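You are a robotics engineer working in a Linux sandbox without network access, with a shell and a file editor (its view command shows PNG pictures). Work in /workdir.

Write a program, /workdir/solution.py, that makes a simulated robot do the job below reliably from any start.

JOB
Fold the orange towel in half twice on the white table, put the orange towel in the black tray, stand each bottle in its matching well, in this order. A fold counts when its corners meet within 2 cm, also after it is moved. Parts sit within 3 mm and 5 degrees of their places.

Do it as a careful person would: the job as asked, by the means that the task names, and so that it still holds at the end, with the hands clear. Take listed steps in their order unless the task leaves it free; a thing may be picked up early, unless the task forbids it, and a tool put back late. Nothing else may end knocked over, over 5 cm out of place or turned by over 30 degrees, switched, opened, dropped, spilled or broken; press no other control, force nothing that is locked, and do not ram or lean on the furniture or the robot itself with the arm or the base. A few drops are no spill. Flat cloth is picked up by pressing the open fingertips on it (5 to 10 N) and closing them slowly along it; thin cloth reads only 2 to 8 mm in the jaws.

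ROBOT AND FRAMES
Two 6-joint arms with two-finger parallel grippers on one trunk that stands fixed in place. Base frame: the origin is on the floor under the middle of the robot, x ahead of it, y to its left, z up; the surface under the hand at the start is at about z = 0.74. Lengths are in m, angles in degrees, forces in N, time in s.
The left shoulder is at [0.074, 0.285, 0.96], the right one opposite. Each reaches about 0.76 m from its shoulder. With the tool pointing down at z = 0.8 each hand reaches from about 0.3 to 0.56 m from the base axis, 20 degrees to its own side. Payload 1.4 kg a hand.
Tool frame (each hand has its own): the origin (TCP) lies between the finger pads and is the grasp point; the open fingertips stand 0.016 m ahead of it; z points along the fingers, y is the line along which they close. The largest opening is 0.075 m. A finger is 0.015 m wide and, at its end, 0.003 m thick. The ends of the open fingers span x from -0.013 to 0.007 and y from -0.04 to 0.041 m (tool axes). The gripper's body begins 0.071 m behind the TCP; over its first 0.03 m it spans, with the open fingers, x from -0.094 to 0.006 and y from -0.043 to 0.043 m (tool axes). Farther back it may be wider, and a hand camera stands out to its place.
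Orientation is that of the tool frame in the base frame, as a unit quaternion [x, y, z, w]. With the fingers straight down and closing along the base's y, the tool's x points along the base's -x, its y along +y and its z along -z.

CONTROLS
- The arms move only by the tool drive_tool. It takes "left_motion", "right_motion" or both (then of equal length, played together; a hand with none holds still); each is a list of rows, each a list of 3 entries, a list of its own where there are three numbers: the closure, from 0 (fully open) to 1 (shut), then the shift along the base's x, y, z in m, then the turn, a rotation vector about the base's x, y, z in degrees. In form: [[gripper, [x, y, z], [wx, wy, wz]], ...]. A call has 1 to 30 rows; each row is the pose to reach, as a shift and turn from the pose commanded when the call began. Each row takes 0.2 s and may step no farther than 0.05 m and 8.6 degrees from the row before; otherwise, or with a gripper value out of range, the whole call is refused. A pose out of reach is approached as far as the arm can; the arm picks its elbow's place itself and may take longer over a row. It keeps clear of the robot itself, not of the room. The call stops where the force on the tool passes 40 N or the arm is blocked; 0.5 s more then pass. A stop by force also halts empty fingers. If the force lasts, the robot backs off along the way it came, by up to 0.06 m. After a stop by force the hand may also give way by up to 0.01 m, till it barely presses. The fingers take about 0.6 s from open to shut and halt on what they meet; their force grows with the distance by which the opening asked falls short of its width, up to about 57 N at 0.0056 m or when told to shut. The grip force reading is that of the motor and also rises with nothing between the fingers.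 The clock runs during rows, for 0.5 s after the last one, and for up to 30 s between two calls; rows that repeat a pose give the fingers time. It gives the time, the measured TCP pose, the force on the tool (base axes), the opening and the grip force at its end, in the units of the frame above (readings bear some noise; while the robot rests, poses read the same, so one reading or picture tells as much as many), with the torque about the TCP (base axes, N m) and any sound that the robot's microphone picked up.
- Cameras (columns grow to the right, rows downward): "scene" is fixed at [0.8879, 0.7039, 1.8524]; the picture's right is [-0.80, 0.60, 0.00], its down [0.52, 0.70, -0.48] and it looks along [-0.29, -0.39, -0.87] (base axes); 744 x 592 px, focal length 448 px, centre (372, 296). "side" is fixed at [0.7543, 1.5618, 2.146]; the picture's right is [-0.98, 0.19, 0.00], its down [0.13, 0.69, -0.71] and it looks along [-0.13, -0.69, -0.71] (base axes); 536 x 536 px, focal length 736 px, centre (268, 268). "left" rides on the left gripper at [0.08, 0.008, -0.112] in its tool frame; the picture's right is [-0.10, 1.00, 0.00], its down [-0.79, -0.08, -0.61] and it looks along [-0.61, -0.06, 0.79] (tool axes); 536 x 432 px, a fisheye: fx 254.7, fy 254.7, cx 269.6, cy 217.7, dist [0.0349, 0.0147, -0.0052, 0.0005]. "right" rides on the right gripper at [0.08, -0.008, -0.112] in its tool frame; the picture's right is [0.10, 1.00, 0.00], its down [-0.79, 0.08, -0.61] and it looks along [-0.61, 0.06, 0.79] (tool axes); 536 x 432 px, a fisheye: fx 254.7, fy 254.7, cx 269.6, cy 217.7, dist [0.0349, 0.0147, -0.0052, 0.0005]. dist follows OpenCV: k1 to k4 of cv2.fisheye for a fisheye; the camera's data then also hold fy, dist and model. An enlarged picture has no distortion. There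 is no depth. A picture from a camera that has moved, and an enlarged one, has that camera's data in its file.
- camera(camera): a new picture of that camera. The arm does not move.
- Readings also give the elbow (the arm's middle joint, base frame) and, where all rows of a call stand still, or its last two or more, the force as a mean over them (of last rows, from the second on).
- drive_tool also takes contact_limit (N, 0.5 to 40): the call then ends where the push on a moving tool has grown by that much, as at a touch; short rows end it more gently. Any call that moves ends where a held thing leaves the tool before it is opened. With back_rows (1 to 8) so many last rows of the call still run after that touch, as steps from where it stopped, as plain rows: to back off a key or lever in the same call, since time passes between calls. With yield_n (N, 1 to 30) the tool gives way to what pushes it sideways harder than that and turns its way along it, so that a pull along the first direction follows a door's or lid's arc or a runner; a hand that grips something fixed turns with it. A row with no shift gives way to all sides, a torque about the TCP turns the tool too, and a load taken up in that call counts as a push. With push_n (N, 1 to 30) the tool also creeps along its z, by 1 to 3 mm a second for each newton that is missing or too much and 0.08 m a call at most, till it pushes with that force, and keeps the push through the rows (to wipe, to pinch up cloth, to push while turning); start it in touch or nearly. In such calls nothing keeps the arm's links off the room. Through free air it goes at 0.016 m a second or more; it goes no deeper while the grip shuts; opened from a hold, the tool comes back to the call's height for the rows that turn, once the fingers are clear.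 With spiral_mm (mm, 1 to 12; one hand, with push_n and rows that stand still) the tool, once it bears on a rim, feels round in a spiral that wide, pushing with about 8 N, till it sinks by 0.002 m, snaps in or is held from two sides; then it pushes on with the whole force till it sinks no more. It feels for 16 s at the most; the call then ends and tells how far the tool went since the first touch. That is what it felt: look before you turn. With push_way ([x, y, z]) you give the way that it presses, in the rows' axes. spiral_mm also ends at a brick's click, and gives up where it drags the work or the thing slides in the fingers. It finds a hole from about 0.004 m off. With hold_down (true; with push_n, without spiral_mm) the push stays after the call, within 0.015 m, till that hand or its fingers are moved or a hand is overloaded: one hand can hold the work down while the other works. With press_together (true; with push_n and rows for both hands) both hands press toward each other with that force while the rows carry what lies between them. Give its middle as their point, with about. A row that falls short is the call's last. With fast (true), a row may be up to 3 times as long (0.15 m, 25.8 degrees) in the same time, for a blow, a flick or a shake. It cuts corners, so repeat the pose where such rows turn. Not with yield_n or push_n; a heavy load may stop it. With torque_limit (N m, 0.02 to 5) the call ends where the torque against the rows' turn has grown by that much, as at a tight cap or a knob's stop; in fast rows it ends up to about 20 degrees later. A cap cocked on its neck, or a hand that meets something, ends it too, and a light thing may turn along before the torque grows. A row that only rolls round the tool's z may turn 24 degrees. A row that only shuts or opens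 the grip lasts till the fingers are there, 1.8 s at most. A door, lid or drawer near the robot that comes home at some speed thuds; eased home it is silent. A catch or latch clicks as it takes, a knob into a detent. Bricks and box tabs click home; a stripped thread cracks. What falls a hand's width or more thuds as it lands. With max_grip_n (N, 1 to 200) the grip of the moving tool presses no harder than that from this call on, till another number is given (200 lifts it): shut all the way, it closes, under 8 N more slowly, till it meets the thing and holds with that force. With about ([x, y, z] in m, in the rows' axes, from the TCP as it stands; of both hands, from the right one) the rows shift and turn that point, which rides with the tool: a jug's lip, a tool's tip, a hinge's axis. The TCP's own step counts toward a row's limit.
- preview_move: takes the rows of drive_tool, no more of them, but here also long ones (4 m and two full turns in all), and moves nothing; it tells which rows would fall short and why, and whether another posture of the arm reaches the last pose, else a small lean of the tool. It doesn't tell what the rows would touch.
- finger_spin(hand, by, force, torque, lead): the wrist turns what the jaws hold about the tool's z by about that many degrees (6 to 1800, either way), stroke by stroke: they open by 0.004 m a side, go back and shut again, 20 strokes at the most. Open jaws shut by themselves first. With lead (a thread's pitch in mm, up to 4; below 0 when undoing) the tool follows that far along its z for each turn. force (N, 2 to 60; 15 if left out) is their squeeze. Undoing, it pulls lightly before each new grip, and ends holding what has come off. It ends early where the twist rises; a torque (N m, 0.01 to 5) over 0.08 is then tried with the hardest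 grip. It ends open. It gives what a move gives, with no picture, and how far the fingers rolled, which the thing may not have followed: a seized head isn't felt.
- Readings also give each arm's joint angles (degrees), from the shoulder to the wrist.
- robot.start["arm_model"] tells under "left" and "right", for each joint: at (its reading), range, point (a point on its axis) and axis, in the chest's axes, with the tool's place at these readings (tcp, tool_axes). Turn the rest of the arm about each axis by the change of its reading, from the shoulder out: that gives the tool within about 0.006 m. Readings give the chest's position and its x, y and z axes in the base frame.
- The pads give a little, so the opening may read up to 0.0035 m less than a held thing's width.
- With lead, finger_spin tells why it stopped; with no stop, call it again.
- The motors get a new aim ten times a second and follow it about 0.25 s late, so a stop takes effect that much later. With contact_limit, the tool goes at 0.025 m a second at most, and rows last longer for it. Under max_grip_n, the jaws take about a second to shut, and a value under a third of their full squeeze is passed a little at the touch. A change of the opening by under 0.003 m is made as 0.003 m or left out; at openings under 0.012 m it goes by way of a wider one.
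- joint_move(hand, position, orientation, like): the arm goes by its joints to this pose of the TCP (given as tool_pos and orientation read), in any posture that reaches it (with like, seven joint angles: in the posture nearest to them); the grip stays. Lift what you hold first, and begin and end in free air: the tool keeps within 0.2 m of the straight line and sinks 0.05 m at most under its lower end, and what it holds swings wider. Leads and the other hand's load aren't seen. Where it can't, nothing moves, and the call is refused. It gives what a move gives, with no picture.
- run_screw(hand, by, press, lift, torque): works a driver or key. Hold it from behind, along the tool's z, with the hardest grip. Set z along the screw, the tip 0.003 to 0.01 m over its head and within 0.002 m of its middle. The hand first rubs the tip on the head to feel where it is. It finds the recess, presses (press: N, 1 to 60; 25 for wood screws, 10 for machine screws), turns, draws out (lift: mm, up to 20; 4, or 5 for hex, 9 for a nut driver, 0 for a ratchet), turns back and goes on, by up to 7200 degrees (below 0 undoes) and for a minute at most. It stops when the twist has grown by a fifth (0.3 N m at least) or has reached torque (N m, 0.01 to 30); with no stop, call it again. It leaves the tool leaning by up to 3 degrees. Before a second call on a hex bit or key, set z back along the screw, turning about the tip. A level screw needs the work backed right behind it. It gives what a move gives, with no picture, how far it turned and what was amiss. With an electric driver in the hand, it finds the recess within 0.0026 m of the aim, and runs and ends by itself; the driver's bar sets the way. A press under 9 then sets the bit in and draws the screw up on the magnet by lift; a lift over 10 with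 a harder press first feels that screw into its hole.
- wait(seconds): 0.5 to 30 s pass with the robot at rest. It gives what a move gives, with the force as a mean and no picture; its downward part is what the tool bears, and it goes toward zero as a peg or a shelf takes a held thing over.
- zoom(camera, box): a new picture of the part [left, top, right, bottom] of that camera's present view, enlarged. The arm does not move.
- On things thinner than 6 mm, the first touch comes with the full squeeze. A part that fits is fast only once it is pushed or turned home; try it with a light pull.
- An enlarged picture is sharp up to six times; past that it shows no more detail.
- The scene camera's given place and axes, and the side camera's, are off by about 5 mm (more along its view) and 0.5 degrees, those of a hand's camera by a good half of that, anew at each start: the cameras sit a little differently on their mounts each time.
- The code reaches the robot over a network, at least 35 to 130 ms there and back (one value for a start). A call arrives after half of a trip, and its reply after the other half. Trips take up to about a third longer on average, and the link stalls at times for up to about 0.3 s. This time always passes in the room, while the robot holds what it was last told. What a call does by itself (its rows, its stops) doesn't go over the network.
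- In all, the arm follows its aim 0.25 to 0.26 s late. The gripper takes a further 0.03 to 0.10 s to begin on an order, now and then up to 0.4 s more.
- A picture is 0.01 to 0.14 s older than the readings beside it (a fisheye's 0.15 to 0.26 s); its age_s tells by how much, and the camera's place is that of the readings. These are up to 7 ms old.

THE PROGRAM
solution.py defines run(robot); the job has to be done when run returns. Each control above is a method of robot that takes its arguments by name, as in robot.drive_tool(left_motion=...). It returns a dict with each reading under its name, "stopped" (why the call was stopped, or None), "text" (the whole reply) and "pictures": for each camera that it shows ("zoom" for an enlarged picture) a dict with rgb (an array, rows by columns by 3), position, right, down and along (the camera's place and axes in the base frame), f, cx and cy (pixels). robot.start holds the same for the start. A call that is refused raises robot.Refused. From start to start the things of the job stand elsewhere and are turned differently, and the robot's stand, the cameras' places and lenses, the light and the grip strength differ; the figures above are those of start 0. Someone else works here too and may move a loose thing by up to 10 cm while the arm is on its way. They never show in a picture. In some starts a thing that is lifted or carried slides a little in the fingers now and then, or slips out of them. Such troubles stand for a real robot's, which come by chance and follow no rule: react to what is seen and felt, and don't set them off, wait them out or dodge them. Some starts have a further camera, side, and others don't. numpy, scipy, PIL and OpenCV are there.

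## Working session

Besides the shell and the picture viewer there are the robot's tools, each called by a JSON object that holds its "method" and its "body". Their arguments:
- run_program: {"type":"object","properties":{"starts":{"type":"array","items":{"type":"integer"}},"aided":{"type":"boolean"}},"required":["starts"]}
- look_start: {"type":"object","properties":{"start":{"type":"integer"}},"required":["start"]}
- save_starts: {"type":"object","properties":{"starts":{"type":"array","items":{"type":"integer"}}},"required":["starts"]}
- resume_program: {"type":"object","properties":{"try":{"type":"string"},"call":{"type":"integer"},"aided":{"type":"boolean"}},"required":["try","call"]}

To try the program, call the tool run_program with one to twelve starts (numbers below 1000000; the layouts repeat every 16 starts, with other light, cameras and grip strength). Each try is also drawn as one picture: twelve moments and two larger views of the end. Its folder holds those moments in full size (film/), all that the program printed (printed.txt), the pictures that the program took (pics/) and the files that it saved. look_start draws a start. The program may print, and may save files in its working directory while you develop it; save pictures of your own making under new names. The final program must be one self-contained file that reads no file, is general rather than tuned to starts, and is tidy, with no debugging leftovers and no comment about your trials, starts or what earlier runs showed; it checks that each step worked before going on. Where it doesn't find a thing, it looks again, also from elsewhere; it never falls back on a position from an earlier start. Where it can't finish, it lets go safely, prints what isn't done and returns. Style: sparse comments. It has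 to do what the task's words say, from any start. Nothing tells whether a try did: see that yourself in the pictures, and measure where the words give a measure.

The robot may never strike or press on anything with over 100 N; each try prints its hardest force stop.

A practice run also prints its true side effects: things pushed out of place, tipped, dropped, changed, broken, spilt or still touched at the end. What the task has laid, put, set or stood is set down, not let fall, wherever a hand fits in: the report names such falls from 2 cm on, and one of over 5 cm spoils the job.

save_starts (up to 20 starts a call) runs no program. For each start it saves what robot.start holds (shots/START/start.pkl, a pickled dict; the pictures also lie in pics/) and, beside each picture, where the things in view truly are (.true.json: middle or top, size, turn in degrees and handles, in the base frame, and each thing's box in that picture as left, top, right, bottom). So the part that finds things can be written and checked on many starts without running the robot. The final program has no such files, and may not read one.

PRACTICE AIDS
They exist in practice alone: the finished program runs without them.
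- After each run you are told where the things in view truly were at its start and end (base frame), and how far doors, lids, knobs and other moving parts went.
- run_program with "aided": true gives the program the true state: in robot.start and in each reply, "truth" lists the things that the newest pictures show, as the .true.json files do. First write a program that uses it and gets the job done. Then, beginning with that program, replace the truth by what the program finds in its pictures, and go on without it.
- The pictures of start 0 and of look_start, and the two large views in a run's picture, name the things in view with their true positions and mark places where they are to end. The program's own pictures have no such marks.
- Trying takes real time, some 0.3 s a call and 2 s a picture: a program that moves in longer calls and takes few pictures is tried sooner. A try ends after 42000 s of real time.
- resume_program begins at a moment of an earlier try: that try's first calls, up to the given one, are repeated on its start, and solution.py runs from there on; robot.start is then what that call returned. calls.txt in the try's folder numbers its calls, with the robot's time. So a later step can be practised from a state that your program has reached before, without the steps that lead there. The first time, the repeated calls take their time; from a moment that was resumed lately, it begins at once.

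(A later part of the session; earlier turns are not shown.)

```bash
cd /workdir && cat src/c_*.py src/d_*.py
```

```text
SIZES = {'green': (0.021, 0.09), 'yellow': (0.020, 0.10), 'blue': (0.018, 0.10), 'red': (0.020, 0.11), 'white': (0.021, 0.11)}
CAP_RADIUS, CAP_HEIGHT, NECK = 0.0127, 0.022, 0.034
TRAY_HALF, RIM, WELL_DEPTH = np.array([0.14, 0.155]), 0.03, 0.026
WELL_PITCH, WELL_ROW, BAY, BAY_HALF = 0.0536, 0.119, -0.033, np.array([0.134, 0.116])
SIDE = 0.357


def hide_hand(view, pos, rot, width):
    for side in (1, -1):
        view.hide(pos + ((FINGER + [0, width / 2, 0]) * [1, side, 1]) @ rot.T, 0.03)
    view.hide(pos + np.array([[0.006, y, z] for y in (-0.055, 0.055) for z in (-0.058, -0.08, -0.11, -0.14)]) @ rot.T)


def hide_plate(view):
    for y in np.arange(-PLATE[1], PLATE[1], 0.04):
        strip = np.array([[x, y + dy, PLATE[2]] for x in np.linspace(0, PLATE[0], 9) for dy in (0, 0.04)])
        strip = strip[unit(strip - view.pos) @ view.rot[:, 2] > 0.2]
        if len(strip) > 2:
            view.hide(strip, 0.005)


def box_rim(half, count=6):
    ends = half * np.array([[1, 1], [-1, 1], [-1, -1], [1, -1], [1, 1]])
    return np.concatenate([np.linspace(a, b, count, endpoint=False) for a, b in zip(ends, ends[1:])])


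class Tray:
    """The tray: its middle at the height of the rim, its turn and the colours of its wells."""

    def __init__(self, middle, yaw, colours=None):
        self.middle, self.rot, self.colours = middle, turn(UP, yaw), colours

    @classmethod
    def find(cls, view, colours=None):
        """Finds the whole tray in a picture, leaning by as much as the camera is out of true."""
        black = view.tint('black')
        rings = cv2.GaussianBlur(1 - black, (0, 0), 2)
        wells = np.array([[(i - 2) * WELL_PITCH + x, WELL_ROW + y, 0] for i in range(5) for x, y in 0.022 * way(np.arange(0, 360, 90))])
        best = (0.0, None, None)
        for yaw, rise in itertools.product(range(-15, 16, 5), (-0.03, 0, 0.03)):
            rot, places = turn(UP, yaw), at(lattice((0.18, -0.36), (0.64, 0.16), 0.009), TABLE + RIM + rise)
            score = view.match([(1, black, at(box_rim(TRAY_HALF - 0.008), 0) @ rot.T), (0.7, rings, wells @ rot.T),
                                (-1, black, at(box_rim(TRAY_HALF + 0.016), -RIM / 2) @ rot.T)], places)
            best = max(best, (score.max(), places.reshape(-1, 3)[score.argmax()], yaw), key=lambda b: b[0])
        if best[0] < 0.6:
            return None
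        tray = cls(best[1], best[2], colours)
        for spread in (0.02, 0.015, 0.008):
            tray.refine(view, tray.sides(view), spread, 0.04)
        if colours is None:
            circles = [tray.circle(i, 0.023, 0, np.arange(0, 360, 15)) for i in range(5)]
            tints = {name: view.sample(view.tint(name), circles).mean(1) for name in SIZES}
            tray.colours = max(itertools.permutations(SIZES), key=lambda order: sum(tints[n][i] for i, n in enumerate(order)))
            if min(tints[n][i] for i, n in enumerate(tray.colours)) < 0.2:
                return None
        whole = tray.refine(view, tray.sides(view) + tray.rings(), 0.004, 0.02) > 0.7
        return tray if whole or colours and tray.refine(view, tray.sides(view), 0.002, 0.01) > 0.75 else None

    def place(self, x, y, z=0.0):
        return self.middle + self.rot @ [x, y, z]

    def well(self, colour):
        return self.place((self.colours.index(colour) - 2) * WELL_PITCH, WELL_ROW)

    def circle(self, i, radius, z, angles):
        return self.place((i - 2) * WELL_PITCH, WELL_ROW) + at(radius * way(angles), z) @ self.rot.T

    def rings(self, colours=SIZES):
        angles, lines = np.linspace(0, 360, 25), []
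        for name in colours:
            i, radius = self.colours.index(name), SIZES[name][0]
            lines += [(self.circle(i, radius + 0.0053, 0, angles), 1), (self.circle(i, radius + 0.001, -0.002, -angles), 1)]
        return lines

    def sides(self, view):
        ends = box_rim(TRAY_HALF, 1)
        eye = (view.pos - self.middle) @ self.rot[:, :2]
        return [(self.middle + at(np.linspace(a, b, 25)[1:-1], -RIM * ((eye - a) @ (a + b) > 0)) @ self.rot.T, -1)
                for a, b in zip(ends, np.roll(ends, -1, 0))]

    def shift_to(self, view, reach):
        """Moves the tray to where the picture best shows the colours of its wells."""
        shifts = at(lattice((-reach, -reach), (reach, reach), 0.002), 0).reshape(-1, 3)
        angles, parts = np.arange(0, 360, 30), []
        for i, name in enumerate(self.colours):
            tint, radius = view.tint(name), SIZES[name][0]
            parts += [(1, tint, self.circle(i, radius + 0.003, 0, angles)), (-0.5, tint, self.circle(i, radius + 0.012, 0.01, angles))]
        self.middle = self.middle + shifts[(view.match(parts, shifts) - 2 * np.linalg.norm(shifts, axis=1)).argmax()]

    def refine(self, view, lines, spread, lean):
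        """Fits some of the tray's lines to the picture and gives the share of them that was found."""
        pivot = np.concatenate([points for points, _ in lines]).mean(0)
        moved = lambda p, x: (p - pivot) @ cv2.Rodrigues(x[3:])[0].T + pivot + x[:3]
        x, found = view.fit(lambda x: [(moved(p, x), sign) for p, sign in lines], [spread] * 3 + [lean, lean, max(lean, 0.02)])
        if found > 0.5:
            self.middle, self.rot = moved(self.middle, x), cv2.Rodrigues(x[3:])[0] @ self.rot
        return found

    def gap(self, points):
        """Level distance of points from the tray, below zero within it."""
        return (np.abs((at(points, 0) - self.middle) @ self.rot[:, :2]) - TRAY_HALF).max(-1)


class Bottle:
    """A bottle: the middle of its foot and the way from there to its cap."""

    def __init__(self, colour, foot=None, axis=UP):
        self.colour, self.foot, self.axis = colour, foot, axis
        self.radius, self.height = SIZES[colour]

    @property
    def upright(self):
        return self.axis[2] > 0.9

    @property
    def frame(self):
        return swing(UP, self.axis) if self.upright else turn(UP, heading(self.axis)) @ turn([0, 1, 0], math.degrees(math.acos(self.axis[2])))

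    def point(self, height):
        return self.foot + self.axis * height

    def grip(self, height):
        return self.point(height) + UP * 0.003 * (not self.upright)

    def settled(self, propped):
        """The same bottle squared to the table, unless something may prop it up."""
        if self.axis[2] > (0.998 if propped else 0.9):
            return Bottle(self.colour, self.foot if propped else at(self.foot, TABLE))
        return self if propped else Bottle(self.colour, at(self.foot, TABLE + self.radius), unit(at(self.axis, 0)))

    @staticmethod
    def around(view, foot, axis, radius, heights, angles):
        """Points round the axis, angles counting from the side that faces the camera."""
        rel = view.pos - foot
        front = unit(rel - (rel @ axis)[..., None] * axis)[..., None, :]
        heights, angles = (a.reshape(-1, 1) for a in np.broadcast_arrays(np.array(heights), np.radians(angles)))
        return heights * axis + radius * (np.cos(angles) * front + np.sin(angles) * np.cross(axis, front))

    def hull(self, view):
        angles = np.arange(0, 360, 30)
        return self.foot + np.concatenate([self.around(view, self.foot, self.axis, r, z, angles) for r, z in
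                                           ((self.radius, 0), (self.radius, self.height - NECK), (CAP_RADIUS, self.height))])

    def outline(self, view, foot, axis, sunk=0.0):
        rel = view.pos - foot
        away = np.linalg.norm(np.cross(rel, axis))
        body, cap = (math.degrees(math.acos(min(0.9, r / away))) for r in (self.radius, CAP_RADIUS))
        r, top, neck, span = self.radius, self.height, self.height - CAP_HEIGHT, np.linspace
        shaft = span(sunk + 0.003, top - NECK - 0.002, 9)
        lines = [(r, shaft, body, 0), (r, shaft, -body, 0), (r, top - NECK, span(-body, body, 7), 0),
                 (CAP_RADIUS, span(neck, top, 6), cap, -1), (CAP_RADIUS, span(top, neck, 6), -cap, -1),
                 (CAP_RADIUS, top, span(cap, 360 - cap if rel @ axis > top else -cap, 11), -1),
                 (CAP_RADIUS, neck, span(-cap, cap, 9), -1)]
        if not sunk:
            lines.append((r, 0, span(-body, body if rel @ axis > 0 else body - 360, 13), 0))
        return [(foot + self.around(view, foot, axis, *line[:3]), line[3]) for line in lines]

    def pattern(self, view, feet, axis, sunk=0.0):
        """The coloured shaft, the black cap and what sets them off, for the bottle with its foot at each of these places."""
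        black, tint = view.tint('black'), cv2.morphologyEx(view.tint(self.colour), cv2.MORPH_CLOSE, np.ones((7, 7)))
        ring = lambda *args: self.around(view, feet, axis, *args)
        shaft, top = np.linspace(sunk + 0.012, self.height - NECK + 0.003, 4)[:, None], self.height
        return [(1, tint, ring(self.radius * 0.85, shaft, [-45, 0, 45])),
                (1, black, ring(CAP_RADIUS * 0.7, [[top - 0.014], [top - 0.003]], [-80, 0, 80])),
                (-0.8, black, ring(CAP_RADIUS * 1.6, [top - 0.012, top - 0.012, top + 0.008, top + 0.008], [90, -90, 150, -150])),
                (-0.1 if self.colour == 'white' else -0.5, tint, ring(self.radius * 1.4, shaft, [-90, 90]))]

    def shows(self, view, sunk=0.0):
        """How fully both shaft and cap are seen in their colours."""
        feet = self.foot[None]
        return min(view.match([part], feet, 0.35)[0] for part in self.pattern(view, feet, self.axis, sunk)[:2])

    def search(self, view, places, axes=(UP,)):
        """Yields the matches among these places with their scores, the best first."""
        places = places.reshape(-1, 3)
        feet = [places + UP * self.radius * (1 - axis[2]) - at(axis, 0) * self.height / 2 for axis in axes]
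        scores = np.array([view.match(self.pattern(view, foot, axis), foot) for foot, axis in zip(feet, axes)])
        while scores.max() > 0:
            i, j = np.unravel_index(scores.argmax(), scores.shape)
            yield scores[i, j], Bottle(self.colour, feet[i][j], axes[i])
            scores[:, np.linalg.norm(places - places[j], axis=1) < 0.03] = 0

    def refine(self, view, spread=0.005, lean=0.02, sunk=0.0):
        """Fits the outline to the picture and gives the share of it that was found."""
        across = unit(np.cross(self.axis, view.pos - self.foot))
        middle = self.point(self.height / 2)

        def pose(x):
            axis = unit(self.axis + x[3] * across + x[4] * np.cross(self.axis, across))
            return middle + x[:3] - axis * self.height / 2, axis

        return self._fit(view, pose, [spread, spread, min(spread, 0.005 + lean / 30), lean, lean], sunk)

    def refine_held(self, view, pos, rot, slack):
        """As refine, for a bottle that can only slide between the pads and swivel on them."""
        def pose(x):
            swivel = cv2.Rodrigues(rot @ [x[3], x[4], 0])[0]
            return pos + swivel @ (self.point(x[2]) - pos) + rot @ [x[0], x[1], 0], swivel @ self.axis

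        return self._fit(view, pose, [0.001 + 0.0003 * slack, 0.002, 0.0015 * slack, 0.004, 0.007 * slack ** 1.6])

    def _fit(self, view, pose, spreads, sunk=0.0):
        x, found = view.fit(lambda x: self.outline(view, *pose(x), sunk), spreads)
        if found > 0.5:
            self.foot, self.axis = pose(x)
        return found

    def gap(self, points):
        """Distance of points from the bottle's surface."""
        rel = points - self.foot
        along = rel @ self.axis
        out = np.linalg.norm(rel - along[..., None] * self.axis, axis=-1)
        gaps = [np.hypot(np.maximum(out - r, 0), np.maximum(np.maximum(along - top, -along), 0)) + np.minimum(np.maximum(out - r, along - top), 0)
                for r, top in ((self.radius, self.height - NECK + 0.004), (CAP_RADIUS, self.height))]
        return np.minimum(*gaps)


class Kinematics:
    """Closed-form reach of one arm, with lengths taken from the arm model."""

    def __init__(self, model, chest):
        p, axes = np.array(model['point']), np.array(model['axis'])
        self.base, self.height = p[0][:2] + chest[:2], p[1][2] + chest[2]
        self.offset = dist(p[1][:2], p[0][:2])
        self.upper, self.fore = dist(p[3], p[1]), dist(p[4], p[3])
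        self.kink = model['at'][3] - math.degrees(math.acos(unit(p[3] - p[1]) @ unit(p[4] - p[3])))
        centre = p[6] + axes[6] * ((p[5] - p[6]) @ axes[6])
        self.wrist = dist(centre, p[4])
        self.centre = np.array(model['tool_axes']) @ (centre - np.array(model['tcp']))

    def angles(self, pos, rot):
        """The six joints' angles for a pose, in radians, and how far the arm could still stretch."""
        w = pos + rot @ self.centre
        slew = math.atan2(w[1] - self.base[1], w[0] - self.base[0])
        c, s = math.cos(slew), math.sin(slew)
        x, y, z = (np.array([[c, s, 0], [-s, c, 0], [0, 0, 1]]) @ rot).T
        pitch = math.atan2(z[0], z[2]) % (2 * math.pi)
        out = math.hypot(w[0] - self.base[0], w[1] - self.base[1]) - self.offset - self.wrist * math.sin(pitch)
        up = w[2] - self.height - self.wrist * math.cos(pitch)
        span = math.hypot(out, up)
        bend = math.acos(max(-1, min(1, (span ** 2 - self.upper ** 2 - self.fore ** 2) / (2 * self.upper * self.fore))))
        shoulder = math.atan2(out, up) - math.atan2(self.fore * math.sin(bend), self.upper + self.fore * math.cos(bend))
        roll = -math.atan2(*(v[0] * math.cos(pitch) - v[2] * math.sin(pitch) for v in (y, x)))
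        side = -math.atan2(z[1], math.hypot(z[0], z[2]))
        return np.array([slew, shoulder, bend, pitch - shoulder - bend, side, roll]), self.upper + self.fore - span

    def pose(self, angles):
        links, slopes = np.array([self.upper, self.fore, self.wrist]), np.cumsum(angles[1:4])
        slew = cv2.Rodrigues(UP * angles[0])[0]
        rot = slew
        for axis in ([0, slopes[2], 0.0], [angles[4], 0, 0.0], [0.0, 0, angles[5]]):
            rot = rot @ cv2.Rodrigues(np.array(axis))[0]
        w = slew @ [self.offset + links @ np.sin(slopes), 0, self.height + links @ np.cos(slopes)]
        return w + [*self.base, 0] - rot @ self.centre, rot

    def offset_pose(self, pos, rot, offsets):
        """The pose that results when the joints stand off by so much."""
        angles = self.angles(pos, rot)[0]
        moved, turned = self.pose(angles + offsets)
        return pos + moved - self.pose(angles)[0], turned

    def margin(self, pos, rot, offsets, most_roll):
        """Room left to the nearest limit, in degrees or, for the stretch, millimetres."""
        angles, stretch = self.angles(pos, rot)
        slew, shoulder, bend, wrist, side, roll = np.degrees(angles - offsets)
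        return min(1000 * stretch, 170 - bend - self.kink, 88 - abs(wrist - self.kink), 88 - abs(side), most_roll - abs(roll),
                   118 - shoulder, shoulder + 60, 120 - abs(slew))


def between(a, b, t):
    """A pose between two; the hand turns about the vertical the way that faces away from the robot."""
    first, last = (Rot.from_matrix(pose[1] @ DOWN_POSE).as_euler('YXZ') for pose in (a, b))
    if angle(a[1], b[1]) < 60:
        rot = Rot.from_rotvec(Rot.from_matrix(b[1] @ a[1].T).as_rotvec() * t).as_matrix() @ a[1]
    else:
        rot = Rot.from_euler('YXZ', first + (last - first) * t).as_matrix() @ DOWN_POSE
    return a[0] + (b[0] - a[0]) * t, rot


class Arm:
    """One arm: keeps the commanded pose, turns paths into rows and looks through the hand's camera."""

    def __init__(self, rig, hand):
        self.rig, self.hand = rig, hand
        start = rig.robot.start
        self.kin = Kinematics(start['arm_model'][hand], np.array(start['chest position']))
        self.white, self.floor = balance(start['pictures'][hand]['rgb']), TABLE
        self.offsets, self.mount, self.calibrated = np.zeros(6), np.zeros(3), 0.85
        self.aim, self.aim_rot, self.grip = self.pos, self.rot, closure(self.width)

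    def true(self, pos, rot, sign=1):
        """A pose as read with the joints' offsets taken out or, with sign -1, the other way round."""
        return self.kin.offset_pose(pos, rot, sign * self.offsets)

    def correct(self, offsets):
        aim = self.true(self.aim, self.aim_rot, -1)
        self.offsets = offsets
        self.aim, self.aim_rot = self.true(*aim)

    def margin(self, pos, rot, most_roll=124):
        return self.kin.margin(pos, rot, self.offsets, most_roll)

    @property
    def read(self):
        last = self.rig.last
        return np.array(last[self.hand + '_tool_pos'], float), Rot.from_quat(last[self.hand + '_orientation']).as_matrix()

    @property
    def pos(self):
        return self.true(*self.read)[0]

    @property
    def rot(self):
        return self.true(*self.read)[1]

    @property
    def width(self):
        return float(self.rig.last[self.hand + '_width'])

    @property
    def force(self):
        return np.array(self.rig.last[self.hand + '_contact_force'], float)

    @property
    def tips(self):
        return self.pos + self.rot @ TIPS

    @property
    def lowest(self):
        return self.tips[2] - np.abs(self.rot[2, :2]) @ [TIP_HALF, self.width / 2]

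    def radial(self, point):
        return heading(point[:2] - self.kin.base)

    def eased(self, point, rot, need=16, about=TIPS):
        """The pose that puts a point of the tool here, leaned and rolled no more than the reach asks for."""
        best = (-1e9, None)
        for deg in sorted(range(-30, 80, 2), key=abs):
            lean = leaning(self.radial(point), deg) @ rot
            roll = math.degrees(self.kin.angles(point - lean @ about, lean)[0][5] - self.offsets[5])
            lean = lean @ turn(UP, np.clip(roll, -116, 116) - roll)
            pos = point - lean @ about
            best = max(best, (self.margin(pos, lean, 134) - 0.02 * abs(deg), (pos, lean)), key=lambda b: b[0])
            if best[0] > need:
                break
        return best[1]

    def steps(self, path, step=0.04, count=None):
        """Poses one row apart along a path of (position, rotation)."""
        poses, a = [], (self.aim, self.aim_rot)
        for b in path:
            n = count or max(1, math.ceil(dist(a[0], b[0]) / step - 1e-6), math.ceil(angle(a[1], b[1]) / 7.4))
            while True:
                leg = [between(a, b, i / n) for i in range(n + 1)]
                if max(angle(u[1], v[1]) for u, v in zip(leg, leg[1:])) <= 7.5:
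                    break
                n += 1
            poses, a = poses + leg[1:], b
        return poses

    def rows(self, poses):
        origin, turned = self.true(self.aim, self.aim_rot, -1)
        return [[float(grip), (pos - origin).tolist(), Rot.from_matrix(rot @ turned.T).as_rotvec(degrees=True).tolist()]
                for grip, (pos, rot) in zip(np.broadcast_to(self.grip, len(poses)), (self.true(*pose, -1) for pose in poses))]

    def follow(self, path, step=0.04, **options):
        return self.rig.play({self: self.steps(path, step)}, **options)

    def shift(self, by, step=0.02, **options):
        return self.follow([(self.aim + by, self.aim_rot)], step, **options)

    def nudge(self, by, turned=np.eye(3), rise=0.02):
        """Corrects the pose by coming at it anew from above and from one side, so that the joints' friction always acts alike."""
        aim, rot = self.aim + by, turned @ self.aim_rot
        out = at(aim[:2] - self.kin.base, 0)
        aside = 0.01 * (np.cross(UP, out) - out)
        return self.follow([(aim + UP * rise + aside, rot), (aim + UP * rise * 0.6, rot), (aim, rot)], 0.012)

    def travel(self, pos, rot, width=None):
        """Goes to a pose by way of a height that is clear of all things."""
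        if width is not None:
            self.grip = closure(width)
        a, b = (self.aim, self.aim_rot), (pos, rot)
        if dist(a[0][:2], b[0][:2]) > 0.03 or angle(a[1], b[1]) > 25:
            corners = [a] + [(at(p, max(p[2], TABLE + 0.17 + 0.06 * abs(r[2, 0]))), r) for p, r in (a, b)] + [b]
        else:
            corners = [a, b]
        path = []
        for u, v in zip(corners, corners[1:]):
            n = math.ceil(max(dist(u[0], v[0]) / 0.04, angle(u[1], v[1]) / 6.5) - 1e-3)
            path += [self.eased(*between(u, v, (i + 1) / n), 10, np.zeros(3)) for i in range(n)]
        return self.follow(path[:-1] + [b], 0.044)

    def open(self, width, rows=2, **options):
        self.grip = closure(width)
        return self.rig.play({self: [(self.aim, self.aim_rot)] * rows}, **options)

    def shut_along(self, poses, lead, **options):
        """Shuts the fingers evenly along these poses; they are told to be shut some rows before the last."""
        self.grip = np.minimum(np.linspace(self.grip, 1 + (1 - self.grip) * lead / (len(poses) - lead), len(poses) + 1)[1:], 1)
        arrived = self.rig.play({self: poses}, **options)
        self.grip = 1.0
        return arrived or self.open(0, 5)

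    def look(self, box=None, rest=True):
        if rest:
            self.rig.wait()
        robot = self.rig.robot
        pic = robot.zoom(camera=self.hand, box=box)['pictures']['zoom'] if box else robot.camera(camera=self.hand)['pictures'][self.hand]
        view, (pos, rot) = View(pic, self.white), self.read
        view.pos, view.rot = self.pos + self.rot @ ((view.pos - pos) @ rot + self.mount), self.rot @ rot.T @ view.rot
        if not box and self.width > 0.055 and self.calibrated < 0.95:
            self.calibrate(view)
        hide_hand(view, self.pos, self.rot, self.width)
        hide_plate(view)
        return view

    @staticmethod
    def coverage(points, pos, rot):
        """The share of these points that the camera sees past the fingers from a pose."""
        rays = unit((points - pos) @ rot - CAMERA)
        ahead = np.degrees(np.arctan2(-rays[:, 0], rays[:, 2]))
        return (ramp(ahead, -10, -4) * ramp(ahead, np.where(np.abs(rays[:, 1]) < 0.17, 48, 32), 26) * (np.abs(rays[:, 1]) < 0.7)).mean()

    def overlook(self, points):
        """Looks at these points from where the camera best takes them in."""
        middle, best = points.mean(0), (-1e9, None)
        for back, z, tilt, spin in itertools.product(np.arange(-0.06, 0.31, 0.03), np.arange(0.93, 1.14, 0.025),
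                                                     range(0, 46, 5), (0, -30, 30)):
            out = self.radial(middle)
            pos, rot = at(middle[:2] - back * way(out), z), leaning(out, tilt) @ tool_rot(out + spin)
            if pos[0] < 0.2 or self.margin(pos, rot) < 12:
                continue
            eye = pos + rot @ CAMERA - middle
            slant = math.degrees(math.acos(unit(eye)[2]))
            score = self.coverage(points, pos, rot) - 0.003 * slant - 0.2 * np.linalg.norm(eye) - 0.0003 * abs(spin)
            best = max(best, (score, (pos, rot)), key=lambda b: b[0])
        self.travel(*best[1], MAX_OPEN)
        return self.look()

    def peer(self, point, out, half):
        """An enlarged picture of what lies round a point, taken aslant from this side of it."""
        best, points = (-1e9, None), at(point[:2] + box_rim(np.array([half, half]), 2), point[2])
        for rise, spin, ahead, aside in itertools.product((50, 60, 70), range(-100, 101, 25), range(-20, 41, 10), range(-30, 31, 15)):
            eye = point + 0.27 * at(out * way(rise)[0], way(rise)[1])
            rot = leaning(self.radial(eye), ahead) @ leaning(self.radial(eye) + 90, aside) @ tool_rot(self.radial(eye) + spin)
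            pos = eye - rot @ CAMERA
            if pos[0] > 0.24:
                score = min(self.margin(pos, rot), 14) + 30 * self.coverage(points, pos, rot) - 0.2 * rise - 0.03 * (abs(ahead) + abs(aside))
                best = max(best, (score, (pos, rot)), key=lambda b: b[0])
        self.travel(*best[1], MAX_OPEN)
        view = self.look()
        middle, span = view.project(point), np.array([1.24, 1]) * view.f * half / 0.24
        return view, self.look(np.clip([middle - span, middle + span], 0, view.rgb.shape[1::-1]).round().astype(int).ravel().tolist(), False)

    def vantages(self, points, count):
        """Poses that all have these points in view and differ as much as they can."""
        draws, poses = np.random.default_rng(0).uniform(-1, 1, (3000, 6)), []
        for x, y, z, spin, ahead, aside in draws:
            pos = at(points.mean(0)[:2] + [0.17 * x - 0.05, 0.28 * y], 1.01 + 0.08 * z)
            out = self.radial(pos)
            rot = leaning(out, 20 + 25 * ahead) @ leaning(out + 90, 25 * aside) @ tool_rot(out + 70 * spin)
            if pos[0] > 0.23 and self.margin(pos, rot) > 14:
                poses.append((self.coverage(points, pos, rot), pos, rot))
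        poses = [pose[1:] for pose in sorted(poses, key=lambda pose: -pose[0])[:40]]
        angles = np.array([self.kin.angles(*pose)[0] for pose in poses]) * [1, 1, 1, 1, 1, 0.3]
        chosen = [0]
        while len(chosen) < count:
            chosen.append(np.linalg.norm(angles[:, None] - angles[chosen], axis=-1).min(1).argmax())
        return [poses[i] for i in chosen]

    def calibrate(self, view):
        """Measures how the camera sits on its mount from the outline of the open fingers."""
        corners = np.array([[-0.0186, 0.0228], [0.0022, 0.0043], [0.0019, 0.0014], [-0.0074, 0.0013], [-0.0327, 0.0062]])
        edge = np.concatenate([np.linspace(a, b, 4, endpoint=False) for a, b in zip(corners, corners[1:])])
        edge, pos, rot = at(edge + [0, self.width / 2], TIPS[2]), self.pos, self.rot
        x, found = view.fit(lambda x: [(pos + (e + at(x, 0)) @ rot.T, 1) for e in (edge[::-1], edge * [1, -1, 1])], [0.003, 0.003])
        if found > self.calibrated:
            self.mount, self.calibrated = self.mount - at(x, 0), found
            view.pos = view.pos - rot @ at(x, 0)
            LOG('mount', self.hand, 1000 * self.mount, found)

    def park(self):
        side = math.copysign(1, self.kin.base[1])
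        self.travel(*self.eased(np.array([0.28, 0.42 * side, 0.98]), tool_rot(20 * side)), MAX_OPEN)


class Rig:
    """Both arms and the latest readings."""

    def __init__(self, robot):
        self.robot, self.last = robot, robot.start
        self.left, self.right = Arm(self, 'left'), Arm(self, 'right')

    def play(self, plans, **options):
        """Runs poses on one or both arms; tells whether they got there."""
        n = max(len(poses) for poses in plans.values())
        for i in range(0, n, 30):
            parts = {arm: (poses + poses[-1:] * n)[i:min(n, i + 30)] for arm, poses in plans.items()}
            self.last = self.robot.drive_tool(**options, **{arm.hand + '_motion': arm.rows(poses) for arm, poses in parts.items()})
            arrived, short = not self.last['stopped'], 'out of reach' in self.last['text']
            for arm, poses in parts.items():
                arm.aim, arm.aim_rot = poses[-1]
                astray = dist(arm.pos, arm.aim) > (0.012 if short else 0.045) or angle(arm.rot, arm.aim_rot) > (3 if short else 12)
                LOG('call', arm, astray)
                if astray or self.last['stopped']:
                    arm.aim, arm.aim_rot, arrived = arm.pos, arm.rot, False
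            if not arrived:
                return False
        return True

    def together(self, paths, step=0.03, **options):
        """Moves both arms through paths of equally many legs, leg by leg in step."""
        plans, start = {arm: [] for arm in paths}, {arm: (arm.aim, arm.aim_rot) for arm in paths}
        for legs in zip(*paths.values()):
            n = max(len(arm.steps([leg], step)) for arm, leg in zip(paths, legs))
            for arm, leg in zip(paths, legs):
                plans[arm] += arm.steps([leg], count=n)
                arm.aim, arm.aim_rot = leg
        for arm in paths:
            arm.aim, arm.aim_rot = start[arm]
        return self.play(plans, **options)

    def wait(self):
        self.last = self.robot.wait(seconds=0.5)
```

```bash
cd /workdir && cat src/e_*.py
```

```text
Corner = namedtuple('Corner', 'tip out clean opening')
ONE_LAYER, TWO_LAYERS, ROLLED = np.array([[0.001, 0.005], [0.002, 0.008], [0.005, 0.01]])


class Shape:
    """The outline of the towel as it lies, running anticlockwise, and its corners."""
    STEP = 0.002

    def __init__(self, rim, hidden, area):
        self.rim, self.hidden, self.area = rim, hidden, area
        self.middle = (rim.min(0) + rim.max(0)) / 2
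        self.corners = self._corners()

    @classmethod
    def find(cls, view, middle, half=0.42, z=TABLE + 0.005):
        cell = half / 220
        grid = at(lattice(middle[:2] - half, middle[:2] + half, cell), z)
        seen = (view.sample(view.clear, grid) > 0.5).astype(np.uint8)
        seen[[0, -1]], seen[:, [0, -1]] = 0, 0
        cloth = cv2.GaussianBlur(view.sample(view.tint('orange'), grid), (0, 0), 1.0) * seen > 0.5
        rims = cv2.findContours(cloth.astype(np.uint8), cv2.RETR_EXTERNAL, cv2.CHAIN_APPROX_NONE)[0]
        rim = max(rims, key=cv2.contourArea, default=None)
        if rim is None or cv2.contourArea(rim) < 400:
            return None
        cols, rows = rim[::-1, 0].T
        points, hidden = grid[rows, cols, :2], cv2.erode(seen, np.ones((5, 5), np.uint8))[rows, cols] == 0
        points = (np.roll(points, 1, 0) + points + np.roll(points, -1, 0)) / 3
        run = np.concatenate([[0], np.cumsum(np.linalg.norm(np.diff(points, axis=0), axis=1))])
        even = np.stack([np.interp(np.arange(0, run[-1], cls.STEP), run, c) for c in (*points.T, hidden)], -1)
        return cls(even[:, :2], even[:, 2] > 0, cv2.contourArea(rim) * cell ** 2)

    def _corners(self):
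        n = len(self.rim)
        back, ahead = (unit(np.roll(self.rim, k, 0) - self.rim) for k in (10, -10))
        bend = np.degrees(np.arctan2(back[:, 1] * ahead[:, 0] - back[:, 0] * ahead[:, 1], (back * ahead).sum(1))) % 360
        corners = []
        for i in np.flatnonzero((bend < 150) & (bend <= np.min([np.roll(bend, k) for k in range(-10, 11)], 0))):
            if self.hidden[np.arange(i - 6, i + 7) % n].any():
                continue
            arms, rough = [], 0.0
            for side in (-1, 1):
                index = (i + side * np.arange(3, 26)) % n
                points = self.rim[index[~self.hidden[index]]]
                arms.append(unit(points[len(points) // 2:].mean(0) - points[:len(points) // 2].mean(0)))
                rough = max(rough, np.abs((points - points.mean(0)) @ [-arms[-1][1], arms[-1][0]]).max())
            opening = (heading(arms[0]) - heading(arms[1])) % 360
            clean = ramp(abs(opening - 88), 32, 10) * ramp(rough, 0.005, 0.0018)
            corners.append(Corner(self.rim[i], -way(heading(arms[1]) + opening / 2), float(clean), opening))
        return [corner for corner in corners if corner.opening < 160]

    def extreme(self, out):
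        """The part of the outline that lies farthest in one direction, as a corner."""
        reach = np.where(self.hidden, -9, self.rim @ out)
        return Corner(self.rim[reach > reach.max() - 0.003].mean(0), out, 0.0, 170.0)

    def corner(self, toward):
        """What serves best as the corner that points about this way."""
        out = way(toward)
        return max(self.corners + [self.extreme(out)],
                   key=lambda c: c.clean + 0.4 * ramp(c.opening, 150, 100) + 0.8 * c.out @ out + 10 * c.tip @ out)

    def whole(self, corner, toward):
        """Whether a full side of the towel runs from this corner to another, about this way."""
        return any(c.clean > 0.3 and abs(dist(c.tip, corner.tip) - SIDE) < 0.02 and unit(c.tip - corner.tip) @ way(toward) > 0.94
                   for c in self.corners)

    def oblong(self):
        """The corners of the least rectangle round it, near right, near left, far left, far right, and how full that is."""
        middle, size, spin = cv2.minAreaRect(self.rim.astype(np.float32))
        box = cv2.boxPoints((middle, size, spin)).astype(float)
        return np.array([box[(box @ way(out)).argmax()] for out in (225, 135, 45, 315)]), self.area / (size[0] * size[1])

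    def strays(self, a, b):
        """How far the outline departs from the straight line, on its way from one point to another."""
        i, j = (np.linalg.norm(self.rim - p, axis=1).argmin() for p in (a, b))
        index = np.arange(i, i + (j - i) % len(self.rim) + 1) % len(self.rim)
        return np.abs((self.rim[index] - a) @ way(heading(b - a) + 90))[~self.hidden[index]].max(initial=0)


def tip_near(view, guess, out, z, radius, band=1.0):
    """The outermost bit of towel around a point, or None where the towel does not end there; z gives its lower and upper face."""
    grid = lattice(guess - radius, guess + radius, 0.001)
    around = (np.linalg.norm(grid - guess, axis=-1) < radius) & (np.abs((grid - guess) @ [-out[1], out[0]]) < band)
    cloth = np.all([view.sample(view.tint('orange'), at(grid, level)) > 0.5 for level in z], 0) & around
    count, labels, stats, _ = cv2.connectedComponentsWithStats(cv2.morphologyEx(cloth.astype(np.uint8), cv2.MORPH_OPEN, np.ones((3, 3), np.uint8)))
    if count < 2 or stats[1:, cv2.CC_STAT_AREA].max() < 30:
        return None
    points = grid[labels == 1 + stats[1:, cv2.CC_STAT_AREA].argmax()]
    reach = points @ out
    tip = points[reach > reach.max() - 0.0012].mean(0)
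    return tip if dist(tip, guess) < radius - 0.004 and view.sample(view.clear, at([tip + 0.004 * out], z[1]))[0] > 0.5 else None


def edge_near(view, guess, out, z, radius):
    """Where the towel ends on the line through a point."""
    seen = tip_near(view, guess, out, z, radius, 0.004)
    return None if seen is None else guess + out * ((seen - guess) @ out)


def corner_near(view, guess, out, z, radius):
    """Where the outermost edges of a corner would meet, whichever layer they belong to."""
    guess = tip_near(view, guess, out, z, radius)
    if guess is None:
        return None
    sides = way(heading(out) + np.array([45, -45]))
    edges = [edge_near(view, guess - 0.022 * other, side, z, 0.025) for side, other in (sides, sides[::-1])]
    return guess + sum(side * ((edge - guess) @ side) for side, edge in zip(sides, edges) if edge is not None)


def grip_rot(arm, point, yaw, slack=(0,), bank=np.eye(3), least=-20):
    """A turn of the hand that reaches the table here and closes about across yaw, or None."""
    best = (-1e9, None)
    for off, tilt in itertools.product(slack, range(least, 43, 4)):
        rot = bank @ tool_rot(yaw + off, tilt)
        margin = min(arm.margin(at(point, z) - rot @ TIPS, rot) for z in (TABLE - 0.012, TABLE + 0.05))
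        score = min(margin, 25) - 0.1 * abs(tilt) - 0.1 * abs(wrap(off, 180)) - 0.01 * abs(wrap(yaw + off - arm.radial(point)))
        best = max(best, (score, rot, margin), key=lambda b: b[0])
    return best[1] if best[2] > 14 else None


def scoop_rot(arm, point, inward, yaw, bank=25):
    """As grip_rot, banked so that the outer finger stands on the table and the inner one over the towel."""
    return grip_rot(arm, point, yaw, (0, -10, 10), leaning(heading(inward), bank))


def pinch(arm, corner, offset, rot, width, locate, within=0.003, faces=ONE_LAYER):
    """Presses the open fingertips down at an offset from a corner of the towel and shuts them along the table.

    Gives the corner and where the fingers met. The corner is measured anew close by, unless it is too ragged for that (locate is None).
    """
    if rot is None:
        raise Setback('the towel is out of reach')
    drop = abs(rot[2, 1]) * width / 2
    pose = lambda xy, z: (at(xy, z + drop + abs(rot[2, 0]) * TIP_HALF) - rot @ TIPS, rot)
    hover = corner.tip + offset - 0.015 * rot[:2, 0]
    arm.travel(*arm.eased(at(hover, TABLE + 0.1), rot), width)
    arm.follow([arm.eased(at(hover, TABLE + 0.05 + drop), rot, 12)], 0.03)
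    view = arm.look()
    seen = locate and locate(view, corner.tip, corner.out, arm.floor + faces, 0.045)
    tip = corner.tip if seen is None else seen
    beyond, *inside = view.sample(view.tint('orange'), at(tip - corner.out * np.array([[-0.035], [0.02], [0.04], [0.06]]), TABLE))
    if max(inside) < 0.5 or locate and beyond > 0.5:
        raise Setback('the towel is not where it was')
    LOG('hover', arm.hand, 1000 * (tip - corner.tip))
    give = float(np.clip(0.06 * dist(tip, arm.kin.base) ** 2, 0.005, 0.012))
    aim, deep = tip + offset + (arm.aim - arm.pos)[:2], np.clip(arm.floor, TABLE - 0.003, TABLE + 0.003) - give - 0.001
    for attempt in range(4):
        arm.follow([pose(aim, deep + 0.04)], 0.02)
        arm.follow([pose(aim, deep)], 0.008)
        view = locate and arm.look()
        if abs(arm.lowest - TABLE) > 0.025:
            raise Setback('the hand did not get down to the table')
        arm.floor = arm.lowest
        seen = locate and locate(view, tip, corner.out, arm.floor + faces, 0.03)
        tip = tip if seen is None else seen
        miss = tip + offset - arm.tips[:2]
        LOG('touch', arm.hand, 'floor', arm.floor, 'miss', 1000 * miss, seen is None, rig_force(arm))
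        if attempt == 3 or np.linalg.norm(miss) < within and arm.floor - deep > give / 2:
            break
        aim, deep = aim + miss, min(arm.floor - give, TABLE)
        arm.shift(UP * (arm.floor + 0.025 - deep))
    wanted = 8 if drop < 0.003 else 3
    if arm.force[2] > wanted + 5:
        deep = max(deep, arm.floor - max(0.003, (arm.floor - deep) * (wanted + 3) / arm.force[2]))
    for _ in range(3):
        if arm.force[2] > wanted:
            break
        deep, before = deep - 0.004, arm.floor
        arm.follow([pose(aim, deep)])
        arm.floor = arm.lowest
        if before - arm.floor < 0.0015:
            break
    shut = arm.shut_along([pose(aim, deep - drop * ramp(row, 0.5, 10)) for row in range(1, 14)], 3, max_grip_n=40)
    grip = arm.tips[:2]
    LOG('shut', arm.hand, 1000 * (arm.tips - at(tip + offset, arm.floor)), rig_force(arm))
    arm.follow([pose(aim, arm.floor + 0.025 - drop)], 0.02)
    LOG('held', arm.hand, arm.width)
    if not shut or arm.width < 0.001:
        raise Setback('the fingers did not catch the towel')
    return tip, grip


def scoop(arm, corner, offset, rot, width, locate, faces):
    """A pinch with a banked hand, tried up to three times, each a little otherwise."""
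    closing = rot[:2, 1] * np.sign(rot[:2, 1] @ offset)
    for left, deeper, bank in ((2, 0, 0), (1, 0.003, -2), (0, 0, 2)):
        try:
            return pinch(arm, corner, offset + deeper * closing, leaning(heading(closing), bank) @ rot, width, locate, faces=faces)
        except Setback as setback:
            LOG('setback', setback)
            let_go(arm)
            if not left:
                raise


def let_go(arm, width=0.04, back=np.zeros(2)):
    arm.open(width, max_grip_n=200)
    arm.shift(at(back, 0.015))
    arm.travel(*arm.eased(at(arm.tips, TABLE + 0.12), arm.aim_rot))
```

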